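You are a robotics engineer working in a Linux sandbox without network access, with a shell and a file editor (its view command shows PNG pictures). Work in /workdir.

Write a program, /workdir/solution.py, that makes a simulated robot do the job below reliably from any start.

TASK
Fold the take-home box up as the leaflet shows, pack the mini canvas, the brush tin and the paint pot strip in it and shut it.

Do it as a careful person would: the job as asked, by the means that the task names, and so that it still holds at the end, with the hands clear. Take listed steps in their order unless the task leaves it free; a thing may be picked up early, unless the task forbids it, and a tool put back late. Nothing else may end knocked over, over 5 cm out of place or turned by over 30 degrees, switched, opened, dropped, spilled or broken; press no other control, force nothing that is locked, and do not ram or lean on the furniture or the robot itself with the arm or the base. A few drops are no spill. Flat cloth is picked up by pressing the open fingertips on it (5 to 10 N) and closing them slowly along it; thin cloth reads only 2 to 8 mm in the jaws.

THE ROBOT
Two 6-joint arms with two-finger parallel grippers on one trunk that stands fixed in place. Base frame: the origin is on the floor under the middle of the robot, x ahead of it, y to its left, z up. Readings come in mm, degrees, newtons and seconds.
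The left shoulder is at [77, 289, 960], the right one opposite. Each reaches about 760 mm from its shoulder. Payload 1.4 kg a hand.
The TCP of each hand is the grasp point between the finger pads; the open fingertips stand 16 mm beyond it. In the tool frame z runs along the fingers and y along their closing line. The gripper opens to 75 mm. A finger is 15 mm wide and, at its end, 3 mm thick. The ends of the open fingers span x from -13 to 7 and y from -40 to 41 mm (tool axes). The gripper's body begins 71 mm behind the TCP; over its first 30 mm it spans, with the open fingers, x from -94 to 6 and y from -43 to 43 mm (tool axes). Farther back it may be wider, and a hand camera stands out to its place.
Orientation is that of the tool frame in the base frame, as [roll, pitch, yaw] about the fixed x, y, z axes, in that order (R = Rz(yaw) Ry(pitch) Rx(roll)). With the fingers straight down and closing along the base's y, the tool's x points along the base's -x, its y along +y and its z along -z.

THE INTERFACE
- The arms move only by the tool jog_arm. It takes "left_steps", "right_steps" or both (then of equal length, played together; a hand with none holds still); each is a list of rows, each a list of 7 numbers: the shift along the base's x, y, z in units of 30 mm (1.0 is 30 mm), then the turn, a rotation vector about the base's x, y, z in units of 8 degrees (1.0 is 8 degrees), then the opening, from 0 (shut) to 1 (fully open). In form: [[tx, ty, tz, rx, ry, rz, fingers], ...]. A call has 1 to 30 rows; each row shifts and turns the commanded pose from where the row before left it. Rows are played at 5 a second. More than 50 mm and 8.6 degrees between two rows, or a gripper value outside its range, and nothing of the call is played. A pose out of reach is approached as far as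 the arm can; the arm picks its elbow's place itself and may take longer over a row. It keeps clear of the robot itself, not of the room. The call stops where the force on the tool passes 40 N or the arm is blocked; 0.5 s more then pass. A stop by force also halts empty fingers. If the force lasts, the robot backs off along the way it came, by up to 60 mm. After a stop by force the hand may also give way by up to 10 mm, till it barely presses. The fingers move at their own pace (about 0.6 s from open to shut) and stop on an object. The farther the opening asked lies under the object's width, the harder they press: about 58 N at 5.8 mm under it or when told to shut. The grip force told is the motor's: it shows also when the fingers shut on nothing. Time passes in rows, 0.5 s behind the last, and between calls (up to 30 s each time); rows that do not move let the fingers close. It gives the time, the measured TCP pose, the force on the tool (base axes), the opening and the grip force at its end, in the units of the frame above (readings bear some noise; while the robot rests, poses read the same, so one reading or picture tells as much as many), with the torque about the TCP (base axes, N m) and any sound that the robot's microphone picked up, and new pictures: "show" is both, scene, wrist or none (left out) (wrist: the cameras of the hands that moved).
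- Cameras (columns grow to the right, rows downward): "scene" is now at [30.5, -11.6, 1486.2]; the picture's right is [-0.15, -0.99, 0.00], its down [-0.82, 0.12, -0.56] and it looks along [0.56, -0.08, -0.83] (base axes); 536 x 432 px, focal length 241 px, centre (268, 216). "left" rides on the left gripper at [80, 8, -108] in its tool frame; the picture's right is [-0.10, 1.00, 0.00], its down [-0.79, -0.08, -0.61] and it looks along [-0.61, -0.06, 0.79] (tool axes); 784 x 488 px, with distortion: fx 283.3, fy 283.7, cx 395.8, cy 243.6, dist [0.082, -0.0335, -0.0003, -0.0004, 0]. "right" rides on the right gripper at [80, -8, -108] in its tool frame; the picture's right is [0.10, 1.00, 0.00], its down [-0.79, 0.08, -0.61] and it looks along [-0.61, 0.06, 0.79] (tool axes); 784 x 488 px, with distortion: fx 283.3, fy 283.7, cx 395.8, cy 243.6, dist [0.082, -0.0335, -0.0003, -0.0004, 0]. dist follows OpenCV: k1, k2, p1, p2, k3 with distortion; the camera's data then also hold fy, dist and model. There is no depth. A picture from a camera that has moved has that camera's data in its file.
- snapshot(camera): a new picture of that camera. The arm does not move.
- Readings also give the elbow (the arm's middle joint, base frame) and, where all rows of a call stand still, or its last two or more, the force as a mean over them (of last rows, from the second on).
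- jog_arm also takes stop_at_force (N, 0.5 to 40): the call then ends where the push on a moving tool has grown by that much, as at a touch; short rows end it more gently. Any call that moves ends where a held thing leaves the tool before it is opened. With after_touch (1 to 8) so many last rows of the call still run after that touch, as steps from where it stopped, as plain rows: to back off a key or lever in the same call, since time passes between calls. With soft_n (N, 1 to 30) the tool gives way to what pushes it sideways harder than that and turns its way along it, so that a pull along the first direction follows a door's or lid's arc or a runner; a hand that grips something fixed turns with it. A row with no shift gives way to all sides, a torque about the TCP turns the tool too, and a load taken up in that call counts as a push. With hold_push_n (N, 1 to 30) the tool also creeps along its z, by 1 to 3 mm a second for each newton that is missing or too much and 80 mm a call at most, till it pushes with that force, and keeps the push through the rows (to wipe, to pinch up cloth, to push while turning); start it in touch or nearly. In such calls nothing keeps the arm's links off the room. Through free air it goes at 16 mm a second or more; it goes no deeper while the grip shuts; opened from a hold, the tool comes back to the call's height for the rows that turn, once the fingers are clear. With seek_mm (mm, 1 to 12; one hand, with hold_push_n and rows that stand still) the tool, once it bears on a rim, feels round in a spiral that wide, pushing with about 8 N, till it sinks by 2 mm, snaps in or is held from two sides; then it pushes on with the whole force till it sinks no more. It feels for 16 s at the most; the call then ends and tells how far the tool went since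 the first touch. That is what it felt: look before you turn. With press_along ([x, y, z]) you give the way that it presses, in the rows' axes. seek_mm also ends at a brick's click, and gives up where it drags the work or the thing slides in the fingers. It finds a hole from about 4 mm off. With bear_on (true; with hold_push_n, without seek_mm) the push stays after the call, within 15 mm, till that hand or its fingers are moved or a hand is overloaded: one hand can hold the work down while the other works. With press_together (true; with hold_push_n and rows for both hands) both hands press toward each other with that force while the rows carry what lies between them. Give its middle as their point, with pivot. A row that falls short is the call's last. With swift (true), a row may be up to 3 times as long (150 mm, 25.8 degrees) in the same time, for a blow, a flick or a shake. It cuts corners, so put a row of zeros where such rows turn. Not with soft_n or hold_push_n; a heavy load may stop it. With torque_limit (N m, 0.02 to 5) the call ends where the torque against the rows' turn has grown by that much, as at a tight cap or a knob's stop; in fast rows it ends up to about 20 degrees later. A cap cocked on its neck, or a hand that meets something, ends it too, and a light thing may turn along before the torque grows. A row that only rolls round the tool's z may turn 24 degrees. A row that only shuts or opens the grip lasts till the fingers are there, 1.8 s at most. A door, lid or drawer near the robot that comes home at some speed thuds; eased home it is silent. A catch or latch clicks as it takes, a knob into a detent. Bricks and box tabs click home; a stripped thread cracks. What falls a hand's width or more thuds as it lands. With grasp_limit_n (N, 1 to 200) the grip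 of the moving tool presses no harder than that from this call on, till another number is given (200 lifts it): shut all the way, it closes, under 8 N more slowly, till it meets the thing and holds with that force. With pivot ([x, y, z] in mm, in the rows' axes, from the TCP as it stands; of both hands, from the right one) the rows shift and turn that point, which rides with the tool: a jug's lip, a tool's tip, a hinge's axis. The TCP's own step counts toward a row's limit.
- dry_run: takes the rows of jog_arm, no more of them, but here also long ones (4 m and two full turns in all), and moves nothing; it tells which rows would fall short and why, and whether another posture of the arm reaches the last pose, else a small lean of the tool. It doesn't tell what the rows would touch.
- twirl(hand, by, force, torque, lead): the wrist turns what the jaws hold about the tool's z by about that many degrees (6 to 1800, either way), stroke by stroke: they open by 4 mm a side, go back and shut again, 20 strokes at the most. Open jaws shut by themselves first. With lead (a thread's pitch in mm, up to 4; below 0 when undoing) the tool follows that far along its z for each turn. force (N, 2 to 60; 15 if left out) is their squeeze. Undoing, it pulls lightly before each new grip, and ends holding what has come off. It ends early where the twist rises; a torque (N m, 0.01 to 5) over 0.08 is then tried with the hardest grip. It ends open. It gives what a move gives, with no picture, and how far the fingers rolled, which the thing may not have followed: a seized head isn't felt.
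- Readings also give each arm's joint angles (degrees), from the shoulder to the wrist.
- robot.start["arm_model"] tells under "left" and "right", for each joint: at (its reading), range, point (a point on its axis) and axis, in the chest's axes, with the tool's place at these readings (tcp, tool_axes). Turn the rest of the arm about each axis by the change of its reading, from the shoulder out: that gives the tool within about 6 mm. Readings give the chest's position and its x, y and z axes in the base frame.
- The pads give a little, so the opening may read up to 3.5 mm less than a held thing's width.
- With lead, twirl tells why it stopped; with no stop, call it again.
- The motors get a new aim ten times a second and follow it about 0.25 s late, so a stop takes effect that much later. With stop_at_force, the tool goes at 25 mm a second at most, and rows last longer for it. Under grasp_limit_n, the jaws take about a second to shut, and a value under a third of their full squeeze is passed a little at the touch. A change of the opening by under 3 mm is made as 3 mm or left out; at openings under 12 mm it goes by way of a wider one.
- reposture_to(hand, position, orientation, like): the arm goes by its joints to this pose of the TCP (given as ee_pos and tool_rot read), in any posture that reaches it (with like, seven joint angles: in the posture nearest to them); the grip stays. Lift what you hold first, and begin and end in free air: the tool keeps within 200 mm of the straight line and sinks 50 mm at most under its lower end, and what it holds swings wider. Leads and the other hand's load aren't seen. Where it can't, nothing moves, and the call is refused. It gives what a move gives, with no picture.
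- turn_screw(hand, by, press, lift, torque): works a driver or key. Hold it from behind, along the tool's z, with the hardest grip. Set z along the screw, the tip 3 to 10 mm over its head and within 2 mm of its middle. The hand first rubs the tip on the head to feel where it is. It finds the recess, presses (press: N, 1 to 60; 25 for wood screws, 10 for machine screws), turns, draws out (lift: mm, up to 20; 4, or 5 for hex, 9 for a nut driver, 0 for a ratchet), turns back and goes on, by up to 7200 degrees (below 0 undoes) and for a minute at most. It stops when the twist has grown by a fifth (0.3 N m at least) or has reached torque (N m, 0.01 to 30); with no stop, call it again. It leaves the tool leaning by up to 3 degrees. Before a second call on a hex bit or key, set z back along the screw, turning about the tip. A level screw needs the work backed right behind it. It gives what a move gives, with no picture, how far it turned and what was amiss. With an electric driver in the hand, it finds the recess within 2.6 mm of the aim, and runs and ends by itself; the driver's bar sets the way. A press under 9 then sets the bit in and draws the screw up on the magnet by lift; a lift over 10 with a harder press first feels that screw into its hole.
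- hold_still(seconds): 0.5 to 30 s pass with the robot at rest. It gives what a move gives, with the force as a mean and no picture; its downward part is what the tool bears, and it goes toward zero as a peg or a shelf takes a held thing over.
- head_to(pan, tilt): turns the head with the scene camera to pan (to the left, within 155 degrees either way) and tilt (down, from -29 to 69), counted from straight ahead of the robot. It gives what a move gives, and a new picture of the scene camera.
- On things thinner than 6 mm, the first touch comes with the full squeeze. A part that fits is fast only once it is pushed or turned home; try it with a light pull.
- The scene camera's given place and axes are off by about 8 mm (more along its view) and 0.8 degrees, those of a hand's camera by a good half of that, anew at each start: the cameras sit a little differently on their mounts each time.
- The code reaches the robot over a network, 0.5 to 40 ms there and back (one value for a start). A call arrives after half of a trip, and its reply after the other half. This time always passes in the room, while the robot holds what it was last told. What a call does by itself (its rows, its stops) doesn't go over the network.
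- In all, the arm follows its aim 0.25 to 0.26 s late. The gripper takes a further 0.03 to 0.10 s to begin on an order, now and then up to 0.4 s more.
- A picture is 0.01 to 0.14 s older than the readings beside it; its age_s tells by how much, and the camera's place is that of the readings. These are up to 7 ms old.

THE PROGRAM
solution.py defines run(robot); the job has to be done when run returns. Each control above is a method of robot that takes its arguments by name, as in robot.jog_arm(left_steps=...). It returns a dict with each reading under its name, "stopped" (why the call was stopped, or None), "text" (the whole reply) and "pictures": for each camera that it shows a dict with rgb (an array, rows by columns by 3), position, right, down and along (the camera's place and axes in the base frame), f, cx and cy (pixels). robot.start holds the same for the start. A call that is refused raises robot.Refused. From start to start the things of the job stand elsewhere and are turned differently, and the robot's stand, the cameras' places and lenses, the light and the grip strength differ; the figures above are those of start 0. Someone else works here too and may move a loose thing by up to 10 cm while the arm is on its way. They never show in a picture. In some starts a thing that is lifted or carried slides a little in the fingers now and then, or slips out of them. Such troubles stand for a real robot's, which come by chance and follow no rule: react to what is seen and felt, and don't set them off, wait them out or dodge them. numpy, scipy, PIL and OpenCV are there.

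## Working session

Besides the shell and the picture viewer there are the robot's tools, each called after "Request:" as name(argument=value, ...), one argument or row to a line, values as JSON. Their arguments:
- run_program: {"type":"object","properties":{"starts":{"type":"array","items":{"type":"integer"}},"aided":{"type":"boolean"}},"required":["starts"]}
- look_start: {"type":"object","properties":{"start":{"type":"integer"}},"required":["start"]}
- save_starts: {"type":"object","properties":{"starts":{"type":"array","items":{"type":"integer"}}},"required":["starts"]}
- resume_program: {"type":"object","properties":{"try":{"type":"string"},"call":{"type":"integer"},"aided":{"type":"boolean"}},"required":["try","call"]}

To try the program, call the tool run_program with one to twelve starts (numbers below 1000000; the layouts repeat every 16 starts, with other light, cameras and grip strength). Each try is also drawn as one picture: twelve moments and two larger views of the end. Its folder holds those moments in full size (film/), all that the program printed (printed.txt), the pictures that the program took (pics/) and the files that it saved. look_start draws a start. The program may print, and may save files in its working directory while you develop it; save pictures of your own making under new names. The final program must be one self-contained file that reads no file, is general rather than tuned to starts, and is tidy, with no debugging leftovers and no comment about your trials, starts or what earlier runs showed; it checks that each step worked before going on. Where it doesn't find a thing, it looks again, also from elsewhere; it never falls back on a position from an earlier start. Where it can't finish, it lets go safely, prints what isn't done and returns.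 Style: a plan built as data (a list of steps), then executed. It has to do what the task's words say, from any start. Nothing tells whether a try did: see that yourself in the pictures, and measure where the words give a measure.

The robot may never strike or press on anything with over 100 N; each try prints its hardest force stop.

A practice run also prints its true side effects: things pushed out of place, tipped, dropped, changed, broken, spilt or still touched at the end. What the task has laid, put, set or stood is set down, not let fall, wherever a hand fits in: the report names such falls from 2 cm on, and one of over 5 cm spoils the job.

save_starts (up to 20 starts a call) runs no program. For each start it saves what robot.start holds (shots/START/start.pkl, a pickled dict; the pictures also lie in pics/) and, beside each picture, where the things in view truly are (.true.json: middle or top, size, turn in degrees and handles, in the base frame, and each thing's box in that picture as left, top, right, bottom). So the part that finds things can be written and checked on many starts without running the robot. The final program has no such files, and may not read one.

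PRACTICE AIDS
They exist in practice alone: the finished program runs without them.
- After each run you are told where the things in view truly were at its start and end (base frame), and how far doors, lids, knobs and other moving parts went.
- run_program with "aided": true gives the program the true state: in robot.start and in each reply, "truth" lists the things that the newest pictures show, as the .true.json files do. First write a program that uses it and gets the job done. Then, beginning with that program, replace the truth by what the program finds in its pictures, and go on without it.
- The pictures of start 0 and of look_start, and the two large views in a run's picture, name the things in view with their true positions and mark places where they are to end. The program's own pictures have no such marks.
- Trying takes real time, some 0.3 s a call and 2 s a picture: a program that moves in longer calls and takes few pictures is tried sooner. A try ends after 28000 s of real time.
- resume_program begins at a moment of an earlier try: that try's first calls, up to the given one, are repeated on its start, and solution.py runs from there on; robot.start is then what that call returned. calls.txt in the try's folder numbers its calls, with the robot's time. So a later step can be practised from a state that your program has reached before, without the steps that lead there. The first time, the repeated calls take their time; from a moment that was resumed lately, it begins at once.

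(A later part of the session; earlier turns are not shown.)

Request:
run_program(
  starts=[0,2,3,5,6,9,10,11,12,14],
  aided=true,
)

```text
start 0: the program ran to its end; ended at 824 s after 557 calls; force stops 2, the hardest at 40 N; side effects: kit box on the floor; picture: runs/082_start0/film.png
truly, at the start (base frame, mm): take-home box middle [492.0, -295.0, 731.0], turned 171.0 degrees; mini canvas middle [486.0, 188.0, 738.0], turned 136.0 degrees; take-home box inside top [492.0, -296.0, 733.0], turned 171.0 degrees; brush tin middle [636.0, -44.0, 738.0], turned -51.0 degrees; paint pot strip middle [495.0, 9.0, 739.0], turned -96.0 degrees; take-home box right front ear middle [399.0, -161.0, 731.0], turned to -0.0 degrees (shut 90.0, open 0.0); take-home box right side middle [380.0, -277.0, 731.0], turned to -0.0 degrees (shut 90.0, open 0.0); take-home box front wall middle [511.0, -178.0, 731.0], turned to -0.0 degrees (shut 90.0, open 0.0); take-home box right back ear middle [362.0, -393.0, 731.0], turned to 0.0 degrees (shut 90.0, open 0.0); take-home box wall top middle [516.0, -148.0, 731.0], turned to -0.0 degrees (shut 90.0, open 0.0); take-home box inner wall middle [520.0, -119.0, 731.0], turned to -0.0 degrees (shut 90.0, open 0.0); take-home box back wall middle [473.0, -411.0, 731.0], turned to -0.0 degrees (shut 90.0, open 0.0); take-home box left front ear middle [622.0, -196.0, 731.0], turned to -0.0 degrees (shut 90.0, open 0.0); take-home box right lid wing middle [353.0, -510.0, 731.0], turned to 0.0 degrees (shut 90.0, open 0.0); take-home box left side middle [604.0, -313.0, 731.0], turned to -0.0 degrees (shut 90.0, open 0.0)
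truly, at the end (base frame, mm): take-home box middle [231.0, -310.0, 41.0], turned -32.0 degrees; mini canvas middle [486.0, 188.0, 738.0], turned 136.0 degrees; take-home box inside top [230.0, -312.0, 39.0], turned -32.0 degrees; brush tin middle [398.0, 192.0, 738.0], turned -78.0 degrees; paint pot strip middle [493.0, 284.0, 739.0], turned -157.0 degrees
truly, parts that move: take-home box right front ear turns from 90 (shut) to 0 (open) degrees: -0 at the start, -0.3 to 0.2 on the way, -0.3 at the end; take-home box right side turns from 90 (shut) to 0 (open) degrees: -0 at the start, -0 to 0.2 on the way, 0.1 at the end; take-home box front wall turns from 90 (shut) to 0 (open) degrees: -0 at the start, -0.5 to 0.7 on the way, 0.2 at the end; take-home box right back ear turns from 90 (shut) to 0 (open) degrees: 0 at the start, -0.2 to 0.2 on the way, -0.2 at the end; take-home box wall top turns from 90 (shut) to 0 (open) degrees: -0 at the start, -0.2 to 0.2 on the way, 0 at the end; take-home box inner wall turns from 90 (shut) to 0 (open) degrees: -0 at the start, -0 to 0.4 on the way, 0 at the end; take-home box back wall turns from 90 (shut) to 0 (open) degrees: -0 at the start, -0.1 to 3.4 on the way, 0.2 at the end; take-home box left front ear turns from 90 (shut) to 0 (open) degrees: -0 at the start, -0 to 1.4 on the way, 0.7 at the end
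FAILED make the far side stand: Trouble(Trouble('the box has moved'))

start 2: the program ran to its end; ended at 1252 s after 795 calls; force stops 2, the hardest at 40 N; side effects: kit box on the floor; picture: runs/082_start2/film.png
truly, at the start (base frame, mm): take-home box middle [540.0, -190.0, 731.0], turned 153.0 degrees; mini canvas middle [454.0, 171.0, 738.0], turned -39.0 degrees; take-home box inside top [539.0, -191.0, 733.0], turned 153.0 degrees; brush tin middle [565.0, 235.0, 738.0], turned -8.0 degrees; paint pot strip middle [616.0, 61.0, 739.0], turned 130.0 degrees; take-home box right side middle [439.0, -138.0, 731.0], turned to 0.0 degrees (shut 90.0, open 0.0); take-home box right back ear middle [385.0, -243.0, 731.0], turned to 0.0 degrees (shut 90.0, open 0.0); take-home box right front ear middle [493.0, -34.0, 731.0], turned to -0.0 degrees (shut 90.0, open 0.0); take-home box right lid wing middle [341.0, -352.0, 731.0], turned to 0.0 degrees (shut 90.0, open 0.0); take-home box back wall middle [486.0, -295.0, 731.0], turned to -0.0 degrees (shut 90.0, open 0.0); take-home box front wall middle [593.0, -84.0, 731.0], turned to -0.0 degrees (shut 90.0, open 0.0); take-home box wall top middle [607.0, -58.0, 731.0], turned to -0.0 degrees (shut 90.0, open 0.0); take-home box inner wall middle [620.0, -32.0, 731.0], turned to -0.0 degrees (shut 90.0, open 0.0); take-home box lid middle [434.0, -396.0, 731.0], turned to 0.0 degrees (shut 90.0, open 0.0); take-home box left side middle [640.0, -241.0, 731.0], turned to -0.0 degrees (shut 90.0, open 0.0); take-home box left back ear middle [586.0, -346.0, 731.0], turned to 0.0 degrees (shut 90.0, open 0.0)
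truly, at the end (base frame, mm): take-home box middle [508.0, -247.0, 1.0], turned -62.0 degrees; mini canvas middle [454.0, 171.0, 738.0], turned -39.0 degrees; take-home box inside top [509.0, -246.0, 3.0], turned -62.0 degrees; brush tin middle [565.0, 235.0, 738.0], turned -8.0 degrees; paint pot strip middle [431.0, 301.0, 739.0], turned 134.0 degrees
truly, parts that move: take-home box right side turns from 90 (shut) to 0 (open) degrees: 0 at the start, 0 to 138 on the way, 88.8 at the end; take-home box right back ear turns from 90 (shut) to 0 (open) degrees: 0 at the start, -6.9 to 162.3 on the way, 94 at the end; take-home box right front ear turns from 90 (shut) to 0 (open) degrees: -0 at the start, -6.9 to 144.5 on the way, 89.6 at the end; take-home box right lid wing turns from 90 (shut) to 0 (open) degrees: 0 at the start, 0 to 0.2 on the way, 0.2 at the end; take-home box back wall turns from 90 (shut) to 0 (open) degrees: -0 at the start, -0.5 to 2.1 on the way, 0 at the end; take-home box front wall turns from 90 (shut) to 0 (open) degrees: -0 at the start, -0.8 to 91.9 on the way, 89.5 at the end; take-home box wall top turns from 90 (shut) to 0 (open) degrees: -0 at the start, -0.2 to 96.3 on the way, 83.4 at the end; take-home box inner wall turns from 90 (shut) to 0 (open) degrees: -0 at the start, -0 to 109.9 on the way, 95.8 at the end
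FAILED fold the far wing in: Trouble(Trouble('the box has moved'))

start 3: the program ran to its end; ended at 1710 s after 1086 calls; force stops 3, the hardest at 40 N; side effects: none; picture: runs/082_start3/film.png
truly, at the start (base frame, mm): take-home box middle [417.0, -124.0, 731.0], turned 177.0 degrees; mini canvas middle [399.0, 162.0, 738.0], turned -160.0 degrees; take-home box inside top [417.0, -126.0, 733.0], turned 177.0 degrees; brush tin middle [417.0, 246.0, 738.0], turned 3.0 degrees; paint pot strip middle [281.0, 88.0, 739.0], turned -134.0 degrees; take-home box inner wall middle [427.0, 54.0, 731.0], turned to -0.0 degrees (shut 90.0, open 0.0); take-home box right side middle [304.0, -118.0, 731.0], turned to 0.0 degrees (shut 90.0, open 0.0); take-home box wall top middle [425.0, 24.0, 731.0], turned to -0.0 degrees (shut 90.0, open 0.0); take-home box right front ear middle [311.0, 0.0, 731.0], turned to -0.0 degrees (shut 90.0, open 0.0); take-home box front wall middle [423.0, -6.0, 731.0], turned to -0.0 degrees (shut 90.0, open 0.0); take-home box right back ear middle [298.0, -235.0, 731.0], turned to 0.0 degrees (shut 90.0, open 0.0); take-home box back wall middle [411.0, -242.0, 731.0], turned to -0.0 degrees (shut 90.0, open 0.0); take-home box left front ear middle [536.0, -12.0, 731.0], turned to -0.0 degrees (shut 90.0, open 0.0); take-home box left side middle [530.0, -130.0, 731.0], turned to 0.0 degrees (shut 90.0, open 0.0); box leaflet middle [657.0, 44.0, 863.0], turned -90.0 degrees; take-home box right lid wing middle [302.0, -353.0, 731.0], turned to 0.0 degrees (shut 90.0, open 0.0)
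truly, at the end (base frame, mm): take-home box middle [334.0, 240.0, 731.0], turned -171.0 degrees; mini canvas middle [379.0, 210.0, 741.0], turned 100.0 degrees; take-home box inside top [334.0, 238.0, 733.0], turned -171.0 degrees; brush tin middle [328.0, 207.0, 741.0], turned -77.0 degrees; paint pot strip middle [286.0, 202.0, 742.0], turned -78.0 degrees; take-home box wall top middle [320.0, 327.0, 785.0], turned to 89.6 degrees (shut 90.0, open 0.0); take-home box front wall middle [319.0, 330.0, 758.0], turned to 89.5 degrees (shut 90.0, open 0.0); take-home box inner wall middle [320.0, 323.0, 758.0], turned to 89.6 degrees (shut 90.0, open 0.0); take-home box right side middle [248.0, 226.0, 758.0], turned to 89.2 degrees (shut 90.0, open 0.0); take-home box left side middle [420.0, 253.0, 758.0], turned to 89.2 degrees (shut 90.0, open 0.0); take-home box right back ear middle [291.0, 144.0, 758.0], turned to 91.7 degrees (shut 90.0, open 0.0); take-home box right lid wing middle [279.0, 73.0, 856.0], turned to 94.3 degrees (shut 90.0, open 0.0); take-home box left back ear middle [404.0, 163.0, 758.0], turned to 93.8 degrees (shut 90.0, open 0.0); take-home box back wall middle [351.0, 130.0, 749.0], turned to 42.3 degrees (shut 90.0, open 0.0); take-home box lid middle [361.0, 69.0, 843.0], turned to 19.1 degrees (shut 90.0, open 0.0); take-home box left lid wing middle [446.0, 99.0, 856.0], turned to 70.6 degrees (shut 90.0, open 0.0)
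truly, parts that move: take-home box inner wall turns from 90 (shut) to 0 (open) degrees: -0 at the start, -0 to 107.8 on the way, 89.6 at the end; take-home box right side turns from 90 (shut) to 0 (open) degrees: 0 at the start, 0 to 136 on the way, 89.2 at the end; take-home box wall top turns from 90 (shut) to 0 (open) degrees: -0 at the start, -0.3 to 95.2 on the way, 89.6 at the end; take-home box right front ear turns from 90 (shut) to 0 (open) degrees: -0 at the start, -2.9 to 144.8 on the way, 89.6 at the end; take-home box front wall turns from 90 (shut) to 0 (open) degrees: -0 at the start, -6.9 to 92 on the way, 89.5 at the end; take-home box right back ear turns from 90 (shut) to 0 (open) degrees: 0 at the start, -2.9 to 161.6 on the way, 91.7 at the end; take-home box back wall turns from 90 (shut) to 0 (open) degrees: -0 at the start, -1.2 to 91.1 on the way, 42.3 at the end; take-home box left front ear turns from 90 (shut) to 0 (open) degrees: -0 at the start, -2.5 to 143.4 on the way, 90.6 at the end
FAILED shut the lid: Trouble('it did not come out right')

start 5: the program ran to its end; ended at 1236 s after 858 calls; force stops 0; side effects: none; picture: runs/082_start5/film.png
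truly, at the start (base frame, mm): take-home box middle [397.0, -160.0, 731.0], turned -178.0 degrees; mini canvas middle [491.0, 243.0, 738.0], turned 142.0 degrees; take-home box inside top [397.0, -162.0, 733.0], turned -178.0 degrees; brush tin middle [503.0, 65.0, 738.0], turned -46.0 degrees; paint pot strip middle [343.0, 131.0, 739.0], turned -107.0 degrees; take-home box right side middle [284.0, -165.0, 731.0], turned to 0.0 degrees (shut 90.0, open 0.0); take-home box back wall middle [402.0, -278.0, 731.0], turned to -0.0 degrees (shut 90.0, open 0.0); take-home box right back ear middle [289.0, -282.0, 731.0], turned to 0.0 degrees (shut 90.0, open 0.0); take-home box front wall middle [392.0, -42.0, 731.0], turned to -0.0 degrees (shut 90.0, open 0.0); take-home box right front ear middle [280.0, -47.0, 731.0], turned to -0.0 degrees (shut 90.0, open 0.0); take-home box left side middle [510.0, -155.0, 731.0], turned to 0.0 degrees (shut 90.0, open 0.0); take-home box wall top middle [391.0, -12.0, 731.0], turned to -0.0 degrees (shut 90.0, open 0.0); take-home box inner wall middle [390.0, 17.0, 731.0], turned to -0.0 degrees (shut 90.0, open 0.0); take-home box left back ear middle [515.0, -273.0, 731.0], turned to 0.0 degrees (shut 90.0, open 0.0); take-home box left front ear middle [505.0, -38.0, 731.0], turned to -0.0 degrees (shut 90.0, open 0.0); take-home box lid middle [407.0, -391.0, 731.0], turned to 0.0 degrees (shut 90.0, open 0.0)
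truly, at the end (base frame, mm): take-home box middle [374.0, -186.0, 731.0], turned -178.0 degrees; mini canvas middle [491.0, 243.0, 738.0], turned 142.0 degrees; take-home box inside top [374.0, -188.0, 733.0], turned -178.0 degrees; brush tin middle [468.0, 165.0, 738.0], turned -46.0 degrees; paint pot strip middle [409.0, 20.0, 739.0], turned -99.0 degrees; take-home box right back ear middle [312.0, -275.0, 765.0], turned to 93.7 degrees (shut 90.0, open 0.0); take-home box right side middle [280.0, -190.0, 757.0], turned to 73.6 degrees (shut 90.0, open 0.0); take-home box left back ear middle [440.0, -270.0, 763.0], turned to 94.1 degrees (shut 90.0, open 0.0); take-home box inner wall middle [371.0, -102.0, 794.0], turned to 4.4 degrees (shut 90.0, open 0.0); take-home box back wall middle [379.0, -304.0, 731.0], turned to -0.0 degrees (shut 90.0, open 0.0); take-home box right front ear middle [304.0, -107.0, 765.0], turned to 102.3 degrees (shut 90.0, open 0.0); take-home box left side middle [465.0, -182.0, 758.0], turned to 80.4 degrees (shut 90.0, open 0.0); take-home box wall top middle [370.0, -75.0, 781.0], turned to 85.9 degrees (shut 90.0, open 0.0); take-home box front wall middle [370.0, -83.0, 756.0], turned to 64.8 degrees (shut 90.0, open 0.0); take-home box left front ear middle [434.0, -102.0, 762.0], turned to 102.6 degrees (shut 90.0, open 0.0); take-home box lid middle [383.0, -417.0, 731.0], turned to 0.0 degrees (shut 90.0, open 0.0)
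truly, parts that move: take-home box right side turns from 90 (shut) to 0 (open) degrees: 0 at the start, 0 to 133.2 on the way, 73.6 at the end; take-home box back wall turns from 90 (shut) to 0 (open) degrees: -0 at the start, -1.1 to 2.3 on the way, -0 at the end; take-home box right back ear turns from 90 (shut) to 0 (open) degrees: 0 at the start, -0.5 to 161.8 on the way, 93.7 at the end; take-home box front wall turns from 90 (shut) to 0 (open) degrees: -0 at the start, -2.2 to 110.7 on the way, 64.8 at the end; take-home box right front ear turns from 90 (shut) to 0 (open) degrees: -0 at the start, -0 to 171.6 on the way, 102.3 at the end; take-home box left side turns from 90 (shut) to 0 (open) degrees: 0 at the start, 0 to 137 on the way, 80.4 at the end; take-home box wall top turns from 90 (shut) to 0 (open) degrees: -0 at the start, -0.3 to 142.2 on the way, 85.9 at the end; take-home box inner wall turns from 90 (shut) to 0 (open) degrees: -0 at the start, -1.6 to 24 on the way, 4.4 at the end
FAILED fold the front wall up and roll it over the ears till the tabs click: Trouble('it did not come out right')

start 6: the program ran to its end; ended at 1031 s after 697 calls; force stops 3, the hardest at 40 N; side effects: none; picture: runs/082_start6/film.png
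truly, at the start (base frame, mm): take-home box middle [351.0, -124.0, 731.0], turned 152.0 degrees; mini canvas middle [306.0, 176.0, 738.0], turned 157.0 degrees; take-home box inside top [350.0, -126.0, 733.0], turned 152.0 degrees; brush tin middle [402.0, 156.0, 738.0], turned 76.0 degrees; paint pot strip middle [472.0, 198.0, 739.0], turned -101.0 degrees; take-home box right side middle [252.0, -70.0, 731.0], turned to -0.0 degrees (shut 90.0, open 0.0); take-home box front wall middle [407.0, -20.0, 731.0], turned to -0.0 degrees (shut 90.0, open 0.0); take-home box right front ear middle [308.0, 33.0, 731.0], turned to -0.0 degrees (shut 90.0, open 0.0); take-home box wall top middle [422.0, 6.0, 731.0], turned to -0.0 degrees (shut 90.0, open 0.0); take-home box back wall middle [295.0, -228.0, 731.0], turned to -0.0 degrees (shut 90.0, open 0.0); take-home box right back ear middle [196.0, -174.0, 731.0], turned to 0.0 degrees (shut 90.0, open 0.0); take-home box left side middle [451.0, -178.0, 731.0], turned to -0.0 degrees (shut 90.0, open 0.0); take-home box inner wall middle [436.0, 32.0, 731.0], turned to -0.0 degrees (shut 90.0, open 0.0); take-home box left front ear middle [506.0, -75.0, 731.0], turned to -0.0 degrees (shut 90.0, open 0.0); take-home box left back ear middle [395.0, -281.0, 731.0], turned to 0.0 degrees (shut 90.0, open 0.0); take-home box lid middle [241.0, -328.0, 731.0], turned to -0.0 degrees (shut 90.0, open 0.0)
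truly, at the end (base frame, mm): take-home box middle [385.0, -263.0, 731.0], turned -179.0 degrees; mini canvas middle [306.0, 176.0, 738.0], turned 157.0 degrees; take-home box inside top [385.0, -264.0, 733.0], turned -179.0 degrees; brush tin middle [420.0, 254.0, 738.0], turned 75.0 degrees; paint pot strip middle [472.0, 198.0, 739.0], turned -101.0 degrees; take-home box right back ear middle [321.0, -350.0, 765.0], turned to 94.6 degrees (shut 90.0, open 0.0); take-home box right side middle [291.0, -265.0, 757.0], turned to 73.1 degrees (shut 90.0, open 0.0); take-home box inner wall middle [383.0, -166.0, 797.0], turned to 53.2 degrees (shut 90.0, open 0.0); take-home box left back ear middle [453.0, -348.0, 765.0], turned to 93.4 degrees (shut 90.0, open 0.0); take-home box right front ear middle [317.0, -175.0, 765.0], turned to 87.5 degrees (shut 90.0, open 0.0); take-home box back wall middle [388.0, -381.0, 731.0], turned to -0.0 degrees (shut 90.0, open 0.0); take-home box wall top middle [383.0, -144.0, 780.0], turned to 36.2 degrees (shut 90.0, open 0.0); take-home box left side middle [479.0, -261.0, 757.0], turned to 73.6 degrees (shut 90.0, open 0.0); take-home box front wall middle [383.0, -157.0, 754.0], turned to 58.6 degrees (shut 90.0, open 0.0); take-home box left front ear middle [449.0, -172.0, 765.0], turned to 88.1 degrees (shut 90.0, open 0.0); take-home box lid middle [391.0, -494.0, 731.0], turned to 0.0 degrees (shut 90.0, open 0.0)
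truly, parts that move: take-home box right side turns from 90 (shut) to 0 (open) degrees: -0 at the start, -0 to 135.2 on the way, 73.1 at the end; take-home box front wall turns from 90 (shut) to 0 (open) degrees: -0 at the start, -6.4 to 101.5 on the way, 58.6 at the end; take-home box right front ear turns from 90 (shut) to 0 (open) degrees: -0 at the start, -1.6 to 148.5 on the way, 87.5 at the end; take-home box wall top turns from 90 (shut) to 0 (open) degrees: -0 at the start, -0.2 to 80.3 on the way, 36.2 at the end; take-home box back wall turns from 90 (shut) to 0 (open) degrees: -0 at the start, -0.7 to 2.2 on the way, -0 at the end; take-home box right back ear turns from 90 (shut) to 0 (open) degrees: 0 at the start, -1.6 to 161.9 on the way, 94.6 at the end; take-home box left side turns from 90 (shut) to 0 (open) degrees: -0 at the start, -0 to 137.7 on the way, 73.6 at the end; take-home box inner wall turns from 90 (shut) to 0 (open) degrees: -0 at the start, -0 to 110.6 on the way, 53.2 at the end
FAILED fold the front wall up and roll it over the ears till the tabs click: Trouble(Trouble('the left hand cannot reach [ 368. -153.  792.] [51. 83.

start 9: the program ran to its end; ended at 2359 s after 1513 calls; force stops 4, the hardest at 55 N; side effects: none; picture: runs/082_start9/film.png
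truly, at the start (base frame, mm): take-home box middle [443.0, -136.0, 731.0], turned -171.0 degrees; mini canvas middle [403.0, 215.0, 738.0], turned 66.0 degrees; take-home box inside top [444.0, -137.0, 733.0], turned -171.0 degrees; brush tin middle [552.0, 249.0, 738.0], turned 57.0 degrees; paint pot strip middle [486.0, 120.0, 739.0], turned 19.0 degrees; take-home box right front ear middle [314.0, -37.0, 731.0], turned to -0.0 degrees (shut 90.0, open 0.0); take-home box right side middle [332.0, -153.0, 731.0], turned to -0.0 degrees (shut 90.0, open 0.0); take-home box front wall middle [425.0, -19.0, 731.0], turned to -0.0 degrees (shut 90.0, open 0.0); take-home box wall top middle [421.0, 11.0, 731.0], turned to -0.0 degrees (shut 90.0, open 0.0); take-home box inner wall middle [416.0, 40.0, 731.0], turned to -0.0 degrees (shut 90.0, open 0.0); take-home box right back ear middle [350.0, -269.0, 731.0], turned to 0.0 degrees (shut 90.0, open 0.0); take-home box back wall middle [461.0, -253.0, 731.0], turned to -0.0 degrees (shut 90.0, open 0.0); take-home box left front ear middle [537.0, -2.0, 731.0], turned to -0.0 degrees (shut 90.0, open 0.0); take-home box left side middle [555.0, -118.0, 731.0], turned to 0.0 degrees (shut 90.0, open 0.0); take-home box left back ear middle [573.0, -235.0, 731.0], turned to 0.0 degrees (shut 90.0, open 0.0); take-home box right lid wing middle [378.0, -383.0, 731.0], turned to 0.0 degrees (shut 90.0, open 0.0)
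truly, at the end (base frame, mm): take-home box middle [343.0, 203.0, 731.0], turned -172.0 degrees; mini canvas middle [384.0, 186.0, 741.0], turned -81.0 degrees; take-home box inside top [344.0, 201.0, 733.0], turned -172.0 degrees; brush tin middle [338.0, 169.0, 741.0], turned -77.0 degrees; paint pot strip middle [278.0, 185.0, 742.0], turned -88.0 degrees; take-home box wall top middle [331.0, 290.0, 785.0], turned to 84.8 degrees (shut 90.0, open 0.0); take-home box front wall middle [331.0, 294.0, 758.0], turned to 89.5 degrees (shut 90.0, open 0.0); take-home box inner wall middle [332.0, 287.0, 759.0], turned to 94.4 degrees (shut 90.0, open 0.0); take-home box lid flap middle [354.0, 126.0, 948.0], turned to 64.7 degrees (shut 90.0, open 0.0); take-home box right side middle [257.0, 191.0, 758.0], turned to 88.9 degrees (shut 90.0, open 0.0); take-home box right lid wing middle [274.0, 101.0, 857.0], turned to 88.8 degrees (shut 90.0, open 0.0); take-home box left side middle [430.0, 215.0, 758.0], turned to 88.9 degrees (shut 90.0, open 0.0); take-home box lid middle [359.0, 91.0, 857.0], turned to 51.1 degrees (shut 90.0, open 0.0); take-home box left lid wing middle [439.0, 123.0, 857.0], turned to 85.1 degrees (shut 90.0, open 0.0); take-home box right back ear middle [298.0, 110.0, 759.0], turned to 96.1 degrees (shut 90.0, open 0.0); take-home box left back ear middle [412.0, 126.0, 759.0], turned to 95.5 degrees (shut 90.0, open 0.0)
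truly, parts that move: take-home box right front ear turns from 90 (shut) to 0 (open) degrees: -0 at the start, -0.2 to 144.8 on the way, 89.6 at the end; take-home box right side turns from 90 (shut) to 0 (open) degrees: -0 at the start, -4.8 to 132.9 on the way, 88.9 at the end; take-home box front wall turns from 90 (shut) to 0 (open) degrees: -0 at the start, -1.4 to 91.5 on the way, 89.5 at the end; take-home box wall top turns from 90 (shut) to 0 (open) degrees: -0 at the start, -0.3 to 84.9 on the way, 84.8 at the end; take-home box inner wall turns from 90 (shut) to 0 (open) degrees: -0 at the start, -0 to 108.2 on the way, 94.4 at the end; take-home box right back ear turns from 90 (shut) to 0 (open) degrees: 0 at the start, -0.3 to 163.4 on the way, 96.1 at the end; take-home box back wall turns from 90 (shut) to 0 (open) degrees: -0 at the start, -2 to 90.6 on the way, 48.3 at the end; take-home box left front ear turns from 90 (shut) to 0 (open) degrees: -0 at the start, -4.8 to 147.4 on the way, 89.7 at the end
FAILED shut the lid: Trouble('it did not come out right')

start 10: the program ran to its end; ended at 1379 s after 966 calls; force stops 4, the hardest at 40 N; side effects: none; picture: runs/082_start10/film.png
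truly, at the start (base frame, mm): take-home box middle [346.0, -82.0, 731.0], turned -173.0 degrees; mini canvas middle [264.0, 315.0, 738.0], turned 123.0 degrees; take-home box inside top [346.0, -84.0, 733.0], turned -173.0 degrees; brush tin middle [402.0, 279.0, 738.0], turned 113.0 degrees; paint pot strip middle [403.0, 147.0, 739.0], turned 165.0 degrees; take-home box right front ear middle [219.0, 21.0, 731.0], turned to -0.0 degrees (shut 90.0, open 0.0); take-home box right side middle [234.0, -96.0, 731.0], turned to 0.0 degrees (shut 90.0, open 0.0); take-home box front wall middle [331.0, 35.0, 731.0], turned to -0.0 degrees (shut 90.0, open 0.0); take-home box wall top middle [328.0, 65.0, 731.0], turned to -0.0 degrees (shut 90.0, open 0.0); take-home box inner wall middle [324.0, 94.0, 731.0], turned to -0.0 degrees (shut 90.0, open 0.0); take-home box right back ear middle [248.0, -213.0, 731.0], turned to 0.0 degrees (shut 90.0, open 0.0); take-home box left front ear middle [444.0, 49.0, 731.0], turned to -0.0 degrees (shut 90.0, open 0.0); take-home box left side middle [458.0, -68.0, 731.0], turned to 0.0 degrees (shut 90.0, open 0.0); take-home box back wall middle [360.0, -199.0, 731.0], turned to -0.0 degrees (shut 90.0, open 0.0); take-home box left back ear middle [473.0, -185.0, 731.0], turned to 0.0 degrees (shut 90.0, open 0.0); take-home box right lid wing middle [273.0, -328.0, 731.0], turned to 0.0 degrees (shut 90.0, open 0.0)
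truly, at the end (base frame, mm): take-home box middle [382.0, -181.0, 731.0], turned -177.0 degrees; mini canvas middle [264.0, 315.0, 738.0], turned 123.0 degrees; take-home box inside top [382.0, -182.0, 733.0], turned -177.0 degrees; brush tin middle [402.0, 279.0, 738.0], turned 113.0 degrees; paint pot strip middle [403.0, 147.0, 739.0], turned 165.0 degrees; take-home box right back ear middle [320.0, -271.0, 766.0], turned to 94.2 degrees (shut 90.0, open 0.0); take-home box right side middle [287.0, -187.0, 757.0], turned to 71.4 degrees (shut 90.0, open 0.0); take-home box left back ear middle [450.0, -263.0, 763.0], turned to 94.3 degrees (shut 90.0, open 0.0); take-home box back wall middle [389.0, -299.0, 732.0], turned to 0.1 degrees (shut 90.0, open 0.0); take-home box right front ear middle [309.0, -92.0, 766.0], turned to 80.5 degrees (shut 90.0, open 0.0); take-home box left side middle [473.0, -175.0, 758.0], turned to 79.4 degrees (shut 90.0, open 0.0); take-home box inner wall middle [374.0, -50.0, 786.0], turned to 40.9 degrees (shut 90.0, open 0.0); take-home box left front ear middle [439.0, -88.0, 763.0], turned to 88.7 degrees (shut 90.0, open 0.0); take-home box lid middle [396.0, -412.0, 732.0], turned to -0.1 degrees (shut 90.0, open 0.0); take-home box right lid wing middle [294.0, -421.0, 732.0], turned to 0.1 degrees (shut 90.0, open 0.0); take-home box front wall middle [375.0, -66.0, 743.0], turned to 26.7 degrees (shut 90.0, open 0.0)
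truly, parts that move: take-home box right front ear turns from 90 (shut) to 0 (open) degrees: -0 at the start, -0 to 150.9 on the way, 80.5 at the end; take-home box right side turns from 90 (shut) to 0 (open) degrees: 0 at the start, 0 to 125 on the way, 71.4 at the end; take-home box front wall turns from 90 (shut) to 0 (open) degrees: -0 at the start, -2.5 to 105 on the way, 26.7 at the end; take-home box wall top turns from 90 (shut) to 0 (open) degrees: -0 at the start, -0.3 to 82.1 on the way, 45.4 at the end; take-home box inner wall turns from 90 (shut) to 0 (open) degrees: -0 at the start, -0 to 119.7 on the way, 40.9 at the end; take-home box right back ear turns from 90 (shut) to 0 (open) degrees: 0 at the start, 0 to 162.5 on the way, 94.2 at the end; take-home box left front ear turns from 90 (shut) to 0 (open) degrees: -0 at the start, -3.3 to 151.6 on the way, 88.7 at the end; take-home box left side turns from 90 (shut) to 0 (open) degrees: 0 at the start, 0 to 137.2 on the way, 79.4 at the end
FAILED fold the front wall up and roll it over the ears till the tabs click: Trouble('it did not come out right')

start 11: the program ran to its end; ended at 1189 s after 777 calls; force stops 4, the hardest at 50 N; side effects: none; picture: runs/082_start11/film.png
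truly, at the start (base frame, mm): take-home box middle [405.0, -307.0, 731.0], turned -167.0 degrees; mini canvas middle [482.0, 162.0, 738.0], turned 135.0 degrees; take-home box inside top [405.0, -308.0, 733.0], turned -167.0 degrees; brush tin middle [512.0, 32.0, 738.0], turned -72.0 degrees; paint pot strip middle [395.0, -15.0, 739.0], turned 152.0 degrees; take-home box front wall middle [379.0, -191.0, 731.0], turned to -0.0 degrees (shut 90.0, open 0.0); take-home box wall top middle [373.0, -162.0, 731.0], turned to -0.0 degrees (shut 90.0, open 0.0); take-home box inner wall middle [366.0, -133.0, 731.0], turned to -0.0 degrees (shut 90.0, open 0.0); take-home box right front ear middle [269.0, -217.0, 731.0], turned to -0.0 degrees (shut 90.0, open 0.0); take-home box left front ear middle [490.0, -168.0, 731.0], turned to -0.0 degrees (shut 90.0, open 0.0); take-home box right side middle [295.0, -331.0, 731.0], turned to 0.0 degrees (shut 90.0, open 0.0); take-home box left side middle [516.0, -282.0, 731.0], turned to 0.0 degrees (shut 90.0, open 0.0); take-home box back wall middle [431.0, -422.0, 731.0], turned to -0.0 degrees (shut 90.0, open 0.0); take-home box right back ear middle [320.0, -446.0, 731.0], turned to 0.0 degrees (shut 90.0, open 0.0); take-home box left back ear middle [541.0, -397.0, 731.0], turned to 0.0 degrees (shut 90.0, open 0.0); box leaflet middle [689.0, -43.0, 863.0], turned -83.0 degrees
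truly, at the end (base frame, mm): take-home box middle [403.0, -284.0, 731.0], turned -176.0 degrees; mini canvas middle [482.0, 162.0, 738.0], turned 135.0 degrees; take-home box inside top [403.0, -286.0, 733.0], turned -176.0 degrees; brush tin middle [389.0, 150.0, 738.0], turned -73.0 degrees; paint pot strip middle [310.0, 151.0, 739.0], turned 99.0 degrees; take-home box right back ear middle [346.0, -374.0, 763.0], turned to 94.4 degrees (shut 90.0, open 0.0); take-home box right side middle [311.0, -290.0, 758.0], turned to 78.4 degrees (shut 90.0, open 0.0); take-home box inner wall middle [396.0, -180.0, 798.0], turned to 40.4 degrees (shut 90.0, open 0.0); take-home box left back ear middle [471.0, -366.0, 763.0], turned to 93.7 degrees (shut 90.0, open 0.0); take-home box right front ear middle [334.0, -197.0, 763.0], turned to 83.8 degrees (shut 90.0, open 0.0); take-home box back wall middle [411.0, -402.0, 731.0], turned to 0.0 degrees (shut 90.0, open 0.0); take-home box left side middle [494.0, -278.0, 758.0], turned to 80.1 degrees (shut 90.0, open 0.0); take-home box wall top middle [395.0, -160.0, 777.0], turned to 45.2 degrees (shut 90.0, open 0.0); take-home box front wall middle [396.0, -176.0, 753.0], turned to 52.2 degrees (shut 90.0, open 0.0); take-home box left front ear middle [459.0, -190.0, 763.0], turned to 86.0 degrees (shut 90.0, open 0.0); take-home box lid middle [419.0, -515.0, 731.0], turned to -0.0 degrees (shut 90.0, open 0.0)
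truly, parts that move: take-home box front wall turns from 90 (shut) to 0 (open) degrees: -0 at the start, -6.1 to 92.4 on the way, 52.2 at the end; take-home box wall top turns from 90 (shut) to 0 (open) degrees: -0 at the start, -0.3 to 88 on the way, 45.2 at the end; take-home box inner wall turns from 90 (shut) to 0 (open) degrees: -0 at the start, -0 to 75.6 on the way, 40.4 at the end; take-home box right front ear turns from 90 (shut) to 0 (open) degrees: -0 at the start, -3.1 to 144.5 on the way, 83.8 at the end; take-home box left front ear turns from 90 (shut) to 0 (open) degrees: -0 at the start, -3.4 to 147.6 on the way, 86 at the end; take-home box right side turns from 90 (shut) to 0 (open) degrees: 0 at the start, -0.7 to 136 on the way, 78.4 at the end; take-home box left side turns from 90 (shut) to 0 (open) degrees: 0 at the start, 0 to 137 on the way, 80.1 at the end; take-home box back wall turns from 90 (shut) to 0 (open) degrees: -0 at the start, -0.6 to 3.8 on the way, 0 at the end
FAILED fold the front wall up and roll it over the ears till the tabs click: Trouble(Trouble('the left hand cannot reach [ 393. -146.  792.] [48. 76.

start 12: the program ran to its end; ended at 1455 s after 918 calls; force stops 5, the hardest at 40 N; side effects: none; picture: runs/082_start12/film.png
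truly, at the start (base frame, mm): take-home box middle [424.0, -148.0, 731.0], turned 147.0 degrees; mini canvas middle [427.0, 238.0, 738.0], turned -179.0 degrees; take-home box inside top [423.0, -150.0, 733.0], turned 147.0 degrees; brush tin middle [333.0, 307.0, 738.0], turned -171.0 degrees; paint pot strip middle [515.0, 136.0, 739.0], turned 48.0 degrees; take-home box right side middle [329.0, -86.0, 731.0], turned to 0.0 degrees (shut 90.0, open 0.0); take-home box right back ear middle [265.0, -185.0, 731.0], turned to 0.0 degrees (shut 90.0, open 0.0); take-home box right front ear middle [394.0, 12.0, 731.0], turned to -0.0 degrees (shut 90.0, open 0.0); take-home box back wall middle [359.0, -247.0, 731.0], turned to -0.0 degrees (shut 90.0, open 0.0); take-home box inner wall middle [521.0, 0.0, 731.0], turned to -0.0 degrees (shut 90.0, open 0.0); take-home box right lid wing middle [209.0, -288.0, 731.0], turned to 0.0 degrees (shut 90.0, open 0.0); take-home box wall top middle [505.0, -24.0, 731.0], turned to -0.0 degrees (shut 90.0, open 0.0); take-home box front wall middle [489.0, -49.0, 731.0], turned to -0.0 degrees (shut 90.0, open 0.0); take-home box lid middle [297.0, -342.0, 731.0], turned to -0.0 degrees (shut 90.0, open 0.0); box leaflet middle [720.0, 69.0, 863.0], turned -86.0 degrees; take-home box left side middle [519.0, -210.0, 731.0], turned to -0.0 degrees (shut 90.0, open 0.0)
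truly, at the end (base frame, mm): take-home box middle [354.0, -162.0, 732.0], turned -176.0 degrees; mini canvas middle [427.0, 238.0, 738.0], turned -179.0 degrees; take-home box inside top [354.0, -164.0, 733.0], turned -176.0 degrees; brush tin middle [333.0, 307.0, 738.0], turned -171.0 degrees; paint pot strip middle [498.0, 168.0, 739.0], turned 49.0 degrees; take-home box right back ear middle [302.0, -252.0, 759.0], turned to 94.0 degrees (shut 90.0, open 0.0); take-home box right side middle [267.0, -168.0, 758.0], turned to 89.0 degrees (shut 90.0, open 0.0); take-home box left back ear middle [418.0, -244.0, 759.0], turned to 93.2 degrees (shut 90.0, open 0.0); take-home box wall top middle [347.0, -74.0, 785.0], turned to 86.4 degrees (shut 90.0, open 0.0); take-home box back wall middle [362.0, -280.0, 732.0], turned to -0.0 degrees (shut 90.0, open 0.0); take-home box left side middle [441.0, -156.0, 758.0], turned to 89.0 degrees (shut 90.0, open 0.0); take-home box right front ear middle [290.0, -78.0, 759.0], turned to 89.6 degrees (shut 90.0, open 0.0); take-home box inner wall middle [348.0, -77.0, 759.0], turned to 92.8 degrees (shut 90.0, open 0.0); take-home box front wall middle [347.0, -70.0, 758.0], turned to 89.5 degrees (shut 90.0, open 0.0); take-home box lid middle [371.0, -393.0, 731.0], turned to 0.0 degrees (shut 90.0, open 0.0); take-home box right lid wing middle [268.0, -403.0, 732.0], turned to 0.6 degrees (shut 90.0, open 0.0)
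truly, parts that move: take-home box right side turns from 90 (shut) to 0 (open) degrees: 0 at the start, 0 to 136.8 on the way, 89 at the end; take-home box right back ear turns from 90 (shut) to 0 (open) degrees: 0 at the start, -4.4 to 162 on the way, 94 at the end; take-home box right front ear turns from 90 (shut) to 0 (open) degrees: -0 at the start, -4.4 to 145.1 on the way, 89.6 at the end; take-home box back wall turns from 90 (shut) to 0 (open) degrees: -0 at the start, -1.2 to 1.8 on the way, -0 at the end; take-home box inner wall turns from 90 (shut) to 0 (open) degrees: -0 at the start, -0 to 109.2 on the way, 92.8 at the end; take-home box right lid wing turns from 90 (shut) to 0 (open) degrees: 0 at the start, 0 to 0.6 on the way, 0.6 at the end; take-home box wall top turns from 90 (shut) to 0 (open) degrees: -0 at the start, -0.3 to 97.2 on the way, 86.4 at the end; take-home box front wall turns from 90 (shut) to 0 (open) degrees: -0 at the start, -1.9 to 92.5 on the way, 89.5 at the end
FAILED fold the far wing in: Trouble('it did not come out right')

start 14: the program ran to its end; ended at 1216 s after 794 calls; force stops 0; side effects: none; picture: runs/082_start14/film.png
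truly, at the start (base frame, mm): take-home box middle [511.0, -311.0, 731.0], turned 167.0 degrees; mini canvas middle [490.0, 84.0, 738.0], turned 90.0 degrees; take-home box inside top [511.0, -313.0, 733.0], turned 167.0 degrees; brush tin middle [606.0, 17.0, 738.0], turned -131.0 degrees; paint pot strip middle [523.0, -66.0, 739.0], turned 179.0 degrees; take-home box right side middle [401.0, -285.0, 731.0], turned to 0.0 degrees (shut 90.0, open 0.0); take-home box right front ear middle [429.0, -171.0, 731.0], turned to -0.0 degrees (shut 90.0, open 0.0); take-home box right back ear middle [374.0, -399.0, 731.0], turned to 0.0 degrees (shut 90.0, open 0.0); take-home box front wall middle [539.0, -196.0, 731.0], turned to -0.0 degrees (shut 90.0, open 0.0); take-home box wall top middle [546.0, -167.0, 731.0], turned to -0.0 degrees (shut 90.0, open 0.0); take-home box inner wall middle [553.0, -139.0, 731.0], turned to -0.0 degrees (shut 90.0, open 0.0); take-home box back wall middle [484.0, -426.0, 731.0], turned to -0.0 degrees (shut 90.0, open 0.0); take-home box right lid wing middle [357.0, -516.0, 731.0], turned to 0.0 degrees (shut 90.0, open 0.0); take-home box left side middle [622.0, -338.0, 731.0], turned to 0.0 degrees (shut 90.0, open 0.0); take-home box left front ear middle [649.0, -223.0, 731.0], turned to -0.0 degrees (shut 90.0, open 0.0); take-home box lid middle [458.0, -536.0, 731.0], turned to 0.0 degrees (shut 90.0, open 0.0)
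truly, at the end (base frame, mm): take-home box middle [413.0, -278.0, 731.0], turned -173.0 degrees; mini canvas middle [482.0, 174.0, 738.0], turned 90.0 degrees; take-home box inside top [413.0, -280.0, 733.0], turned -173.0 degrees; brush tin middle [585.0, 189.0, 738.0], turned -132.0 degrees; paint pot strip middle [489.0, 256.0, 739.0], turned 179.0 degrees; take-home box right back ear middle [359.0, -371.0, 764.0], turned to 94.4 degrees (shut 90.0, open 0.0); take-home box right side middle [321.0, -289.0, 757.0], turned to 77.0 degrees (shut 90.0, open 0.0); take-home box inner wall middle [399.0, -163.0, 804.0], turned to 1.2 degrees (shut 90.0, open 0.0); take-home box left back ear middle [485.0, -356.0, 763.0], turned to 93.6 degrees (shut 90.0, open 0.0); take-home box right front ear middle [338.0, -195.0, 764.0], turned to 84.1 degrees (shut 90.0, open 0.0); take-home box back wall middle [427.0, -395.0, 731.0], turned to -0.0 degrees (shut 90.0, open 0.0); take-home box wall top middle [398.0, -155.0, 776.0], turned to 54.0 degrees (shut 90.0, open 0.0); take-home box left side middle [504.0, -267.0, 758.0], turned to 79.2 degrees (shut 90.0, open 0.0); take-home box front wall middle [400.0, -170.0, 752.0], turned to 50.7 degrees (shut 90.0, open 0.0); take-home box left front ear middle [464.0, -181.0, 763.0], turned to 85.9 degrees (shut 90.0, open 0.0); take-home box lid middle [440.0, -508.0, 731.0], turned to 0.0 degrees (shut 90.0, open 0.0)
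truly, parts that move: take-home box right side turns from 90 (shut) to 0 (open) degrees: 0 at the start, 0 to 136.4 on the way, 77 at the end; take-home box right front ear turns from 90 (shut) to 0 (open) degrees: -0 at the start, -3.8 to 144.2 on the way, 84.1 at the end; take-home box right back ear turns from 90 (shut) to 0 (open) degrees: 0 at the start, -3.7 to 163.1 on the way, 94.4 at the end; take-home box front wall turns from 90 (shut) to 0 (open) degrees: -0 at the start, -3.2 to 91.8 on the way, 50.7 at the end; take-home box wall top turns from 90 (shut) to 0 (open) degrees: -0 at the start, -0.2 to 97.6 on the way, 54 at the end; take-home box inner wall turns from 90 (shut) to 0 (open) degrees: -0 at the start, -0 to 13.9 on the way, 1.2 at the end; take-home box back wall turns from 90 (shut) to 0 (open) degrees: -0 at the start, -1.2 to 2 on the way, -0 at the end; take-home box right lid wing turns from 90 (shut) to 0 (open) degrees: 0 at the start, 0 to 0.3 on the way, 0.2 at the end
FAILED fold the front wall up and roll it over the ears till the tabs click: Trouble(Trouble('the left hand cannot reach [ 399. -160.  768.] [49. 77.
```

```bash
cd /workdir/runs; cat > /workdir/src/sm.py <<'E'
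#!/usr/bin/env python3
# sm.py RUN START "step words" [regex to keep] [max lines]
import sys,re,glob
run,starts,words=sys.argv[1:4]; keep=sys.argv[4] if len(sys.argv)>4 else '.'; most=int(sys.argv[5]) if len(sys.argv)>5 else 60
for s in starts.split(','):
    on=False; out=[]
    for l in open(glob.glob(f'/workdir/runs/{int(run):03d}_start{s}')[0]+'/log.txt'):
        l=re.sub(r'CKPT \w+ \d+ ','',l.rstrip())
        if l.startswith('=='): on=bool(re.search(words,l))
        if on and re.search(keep,l):
            l=re.sub(r' \[[\d,]+\|[\d,]+%\]','',l) if 'poor' not in l else l
            out.append(l[:170])
    print(f'--- {s}'); print('\n'.join(out[:most]))
E
chmod +x /workdir/src/sm.py; for s in 0 2 3 5 6 9 10 11 12 14; do echo -n "$s: "; grep -o '==.*' 082_start$s/log.txt | sed 's/== //; s/the //g; s/fold //; s/turn //' | awk '{t=$NF; sub("t=","",t); printf "%s%s%s:%s ", substr($1,1,4),substr($2,1,2),substr($3,1,1), t}'; echo; done; ../src/sm.py 82 5,14 "front wall up" '.' 24
```

```text
0: findbla:0 findhat:3 makerot:6 laybls:144 calileh:195 calirih:216 farsiu:238 makefas:667 
2: findbla:0 findhat:3 makerot:7 laybls:46 calileh:125 calirih:146 farsiu:169 makefas:244 nearsiu:294 nearbae:440 farbae:505 farfre:546 nearfre:581 creawat:629 fronwau:718 flapint:813 farwii:864 
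3: findbla:0 findhat:3 makerot:6 laybls:31 calileh:69 calirih:90 farsiu:113 makefas:212 nearsiu:245 nearbae:368 farbae:418 farfre:458 nearfre:496 creawat:567 fronwau:640 flapint:737 farwii:793 nearwii:939 keepneb:1128 keepfab:1128 brintuw:1128 packbrt:1146 packmic:1210 packpap:1247 backwau:1295 shutlit:1350 
5: findbla:0 findhat:3 makerot:6 laybls:72 calileh:72 calirih:90 farsiu:113 makefas:290 nearsiu:322 nearbae:415 farbae:470 farfre:509 nearfre:544 creawat:592 fronwau:680 
6: findbla:0 findhat:3 makerot:6 laybls:6 calileh:70 calirih:91 farsiu:114 makefas:234 nearsiu:267 nearbae:390 farbae:444 farfre:486 nearfre:525 creawat:576 fronwau:647 
9: findbla:0 findhat:3 makerot:6 laybls:35 calileh:70 calirih:91 farsiu:114 makefas:468 nearsiu:500 nearbae:755 farbae:807 farfre:846 nearfre:882 creawat:930 fronwau:1017 flapint:1132 farwii:1224 nearwii:1644 keepneb:1781 keepfab:1781 brintuw:1781 packbrt:1817 packmic:1860 packpap:1901 backwau:1946 shutlit:2002 
10: findbla:0 findhat:3 makerot:7 laybls:7 calileh:36 calirih:57 farsiu:79 makefas:262 nearsiu:318 nearbae:564 farbae:615 farfre:654 nearfre:690 creawat:740 fronwau:824 
11: findbla:0 findhat:2 makerot:6 laybls:73 calileh:104 calirih:126 farsiu:148 makefas:273 nearsiu:319 nearbae:632 farbae:682 farfre:724 nearfre:762 creawat:849 fronwau:925 
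12: findbla:0 findhat:3 makerot:7 laybls:37 calileh:110 calirih:131 farsiu:154 makefas:348 nearsiu:384 nearbae:507 farbae:560 farfre:600 nearfre:636 creawat:685 fronwau:768 flapint:984 farwii:1053 
14: findbla:0 findhat:2 makerot:6 laybls:106 calileh:150 calirih:172 farsiu:196 makefas:392 nearsiu:447 nearbae:595 farbae:677 farfre:718 nearfre:755 creawat:803 fronwau:903 
--- 5
== fold the front wall up and roll it over  t=680
402 aim r 0.1,-0.3,0.0,0.2,-1.9,-0.4
405 hold r 19,20,2 e=1,0,-2/-0,-0,0 F=-2,2,24 g=0.0/39
426 up l 19,-104,20 e=1,-7,-25/-5,-1,2 F=-1,0,-3 g=0.0/36 sideF=79 fearN=84 fearF=86 front=57
428 open l 14,-79,64 e=-4,1,-2/-0,1,1 F=-0,-2,-2 g=50.8/1 fearN=94 fearF=91 front=86 top=45
430 curl 60 l 15,-69,66 e=-3,5,4/1,1,-0 F=2,-4,3 g=50.8/0 fearN=105 fearF=101 front=92 top=48 inner=3
432 curl 75 l 15,-67,60 e=-3,6,4/1,1,-0 F=2,-2,3 g=47.9/1 sideN=77 fearN=111 fearF=107 top=57 inner=7
434 curl 90 l 15,-67,58 e=-3,5,6/2,0,-0 F=2,-2,6 g=45.5/3 sideN=80 sideF=82 fearN=115 fearF=109 top=65 inner=12
436 curl 100 l 15,-67,57 e=-3,4,9/2,-0,-0 F=2,0,12 g=45.5/2 sideN=82 fearN=117 fearF=110 inner=16
438 curl 110 l 14,-67,56 e=-4,5,13/2,0,0 F=2,2,16 g=43.0/4 sideN=84 sideF=84 top=68
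440 curl 120 l 14,-82,51 e=-4,-8,14/-2,0,0 F=2,-0,18 g=40.6/2 sideN=91 sideF=90 fearN=102 fearF=93 front=76 top=89 inner=19
442 curl 130 l 15,-81,51 e=-3,-6,18/-1,0,0 F=-1,2,16 g=39.2/10 inner=21
444 curl 145 l 15,-82,51 e=-3,-4,23/-0,0,0 F=-1,1,15 g=32.5/7 fearN=98 fearF=91 front=78 top=86 inner=23
446 curl 160 l 14,-85,51 e=-3,-3,26/-0,1,0 F=-3,3,10 g=25.5/9 fearN=95 fearF=90 front=79
451 low l 16,-85,49 e=-2,-4,31/-0,1,0 F=-2,-4,29 g=25.5/9 fearN=92
458 shut l 15,-81,53 e=-3,7,33/2,1,-0 F=-2,2,11 g=0.0/20 sideN=88 sideF=88 fearN=96 fearF=96 front=91 top=79 inner=10
   ! 460 stopped in row 13 (left hand): the arm was blocked (hand on something
461 ironed l 15,-82,55 e=0,0,1/0,-0,0 F=-0,-0,6 g=0.0/20 fearF=90 top=77 inner=7
   ! 462 stopped in row 13 (left hand): the arm was blocked (hand on something
464 eased l 15,-86,53 e=-0,0,1/0,-0,0 F=-1,-1,6 g=14.0/0 sideN=90 sideF=90 fearN=92 top=91 inner=12
   ! 469 stopped in row 4 (left hand): the held thing left the tool; the comman
472 shut l 14,-77,52 e=-3,10,32/3,1,-0 F=-3,-1,21 g=0.0/10 fearN=97 fearF=96 top=86
   ! 474 stopped in row 9 (left hand): the arm was blocked (hand on something o
475 ironed l 14,-77,52 e=0,0,1/0,-0,0 F=-0,-0,6 g=0.0/12 fearN=91 fearF=91 top=95
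--- 14
== fold the front wall up and roll it over  t=903
540 aim r -0.3,-0.3,-0.2,-1.9,2.0,-0.6
543 hold r 21,20,2 e=3,-0,-2/-0,-0,0 F=-2,-1,24 g=0.0/40
565 up l 17,-94,57 e=-1,3,10/2,0,-1 F=0,-4,14 g=0.0/28 sideN=78 fearN=87 fearF=87 front=79 top=53 box=409,-147,731,183,0
567 open l 17,-74,80 e=-1,6,12/2,1,-1 F=0,-2,0 g=50.8/0 fearN=94 fearF=93 front=88 top=43
569 curl 60 l 17,-65,75 e=-1,10,13/3,1,-1 F=3,-4,4 g=50.8/0 fearN=100 fearF=99 front=92
571 curl 75 l 16,-63,70 e=-2,9,13/3,1,-1 F=2,-2,6 g=47.7/0 front=90 top=55 inner=5
573 curl 90 l 15,-64,63 e=-2,7,12/2,1,-1 F=3,-1,8 g=47.9/0 sideN=82 sideF=83 fearN=98 fearF=96 front=85 top=70 inner=9
575 curl 100 l 14,-73,57 e=-3,-1,9/0,1,-0 F=2,-0,12 g=45.0/1 sideN=87 sideF=87 fearN=90 fearF=88 front=77 top=84 inner=14
577 curl 110 l 14,-76,55 e=-4,-4,12/-0,1,-0 F=2,2,16 g=44.9/1 sideN=89 sideF=89 fearN=88 front=72 top=93 inner=12
579 curl 120 l 14,-78,54 e=-4,-5,16/-0,1,-0 F=1,0,18 g=41.7/5 top=94
581 curl 130 l 14,-78,53 e=-4,-3,21/0,1,-0 F=-0,2,17 g=38.8/6 inner=13
583 curl 145 l 15,-78,53 e=-3,0,25/1,0,-0 F=1,-1,14 g=32.3/4
585 curl 160 l 13,-77,53 e=-5,4,28/2,1,0 F=-1,4,9 g=25.0/3 inner=12
590 low l 15,-75,52 e=-3,6,34/2,1,0 F=2,-2,27 g=25.0/4
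597 shut l 13,-80,52 e=-4,7,32/2,2,-0 F=2,-2,8 g=0.0/42 fearN=90 fearF=90 front=76 top=96 inner=8
   ! 599 stopped in row 13 (left hand): the arm was blocked (hand on something
600 ironed l 14,-79,54 e=0,0,1/0,-0,0 F=1,-3,5 g=0.0/41
   ! 601 stopped in row 13 (left hand): the arm was blocked (hand on something
603 eased l 15,-77,54 e=0,0,1/0,-0,0 F=1,-2,3 g=14.0/0 fearN=89 fearF=89 front=74 inner=6
610 shut l 13,-81,51 e=-4,6,31/2,2,0 F=-0,0,12 g=0.0/42 fearN=97 fearF=98 front=83 inner=4
   ! 612 stopped in row 10 (left hand): the arm was blocked (hand on something
613 ironed l 14,-81,54 e=0,-0,1/0,-0,0 F=-0,-0,5 g=0.0/42 fearN=89 fearF=90
   ! 614 stopped in row 12 (left hand): the arm was blocked (hand on something
```

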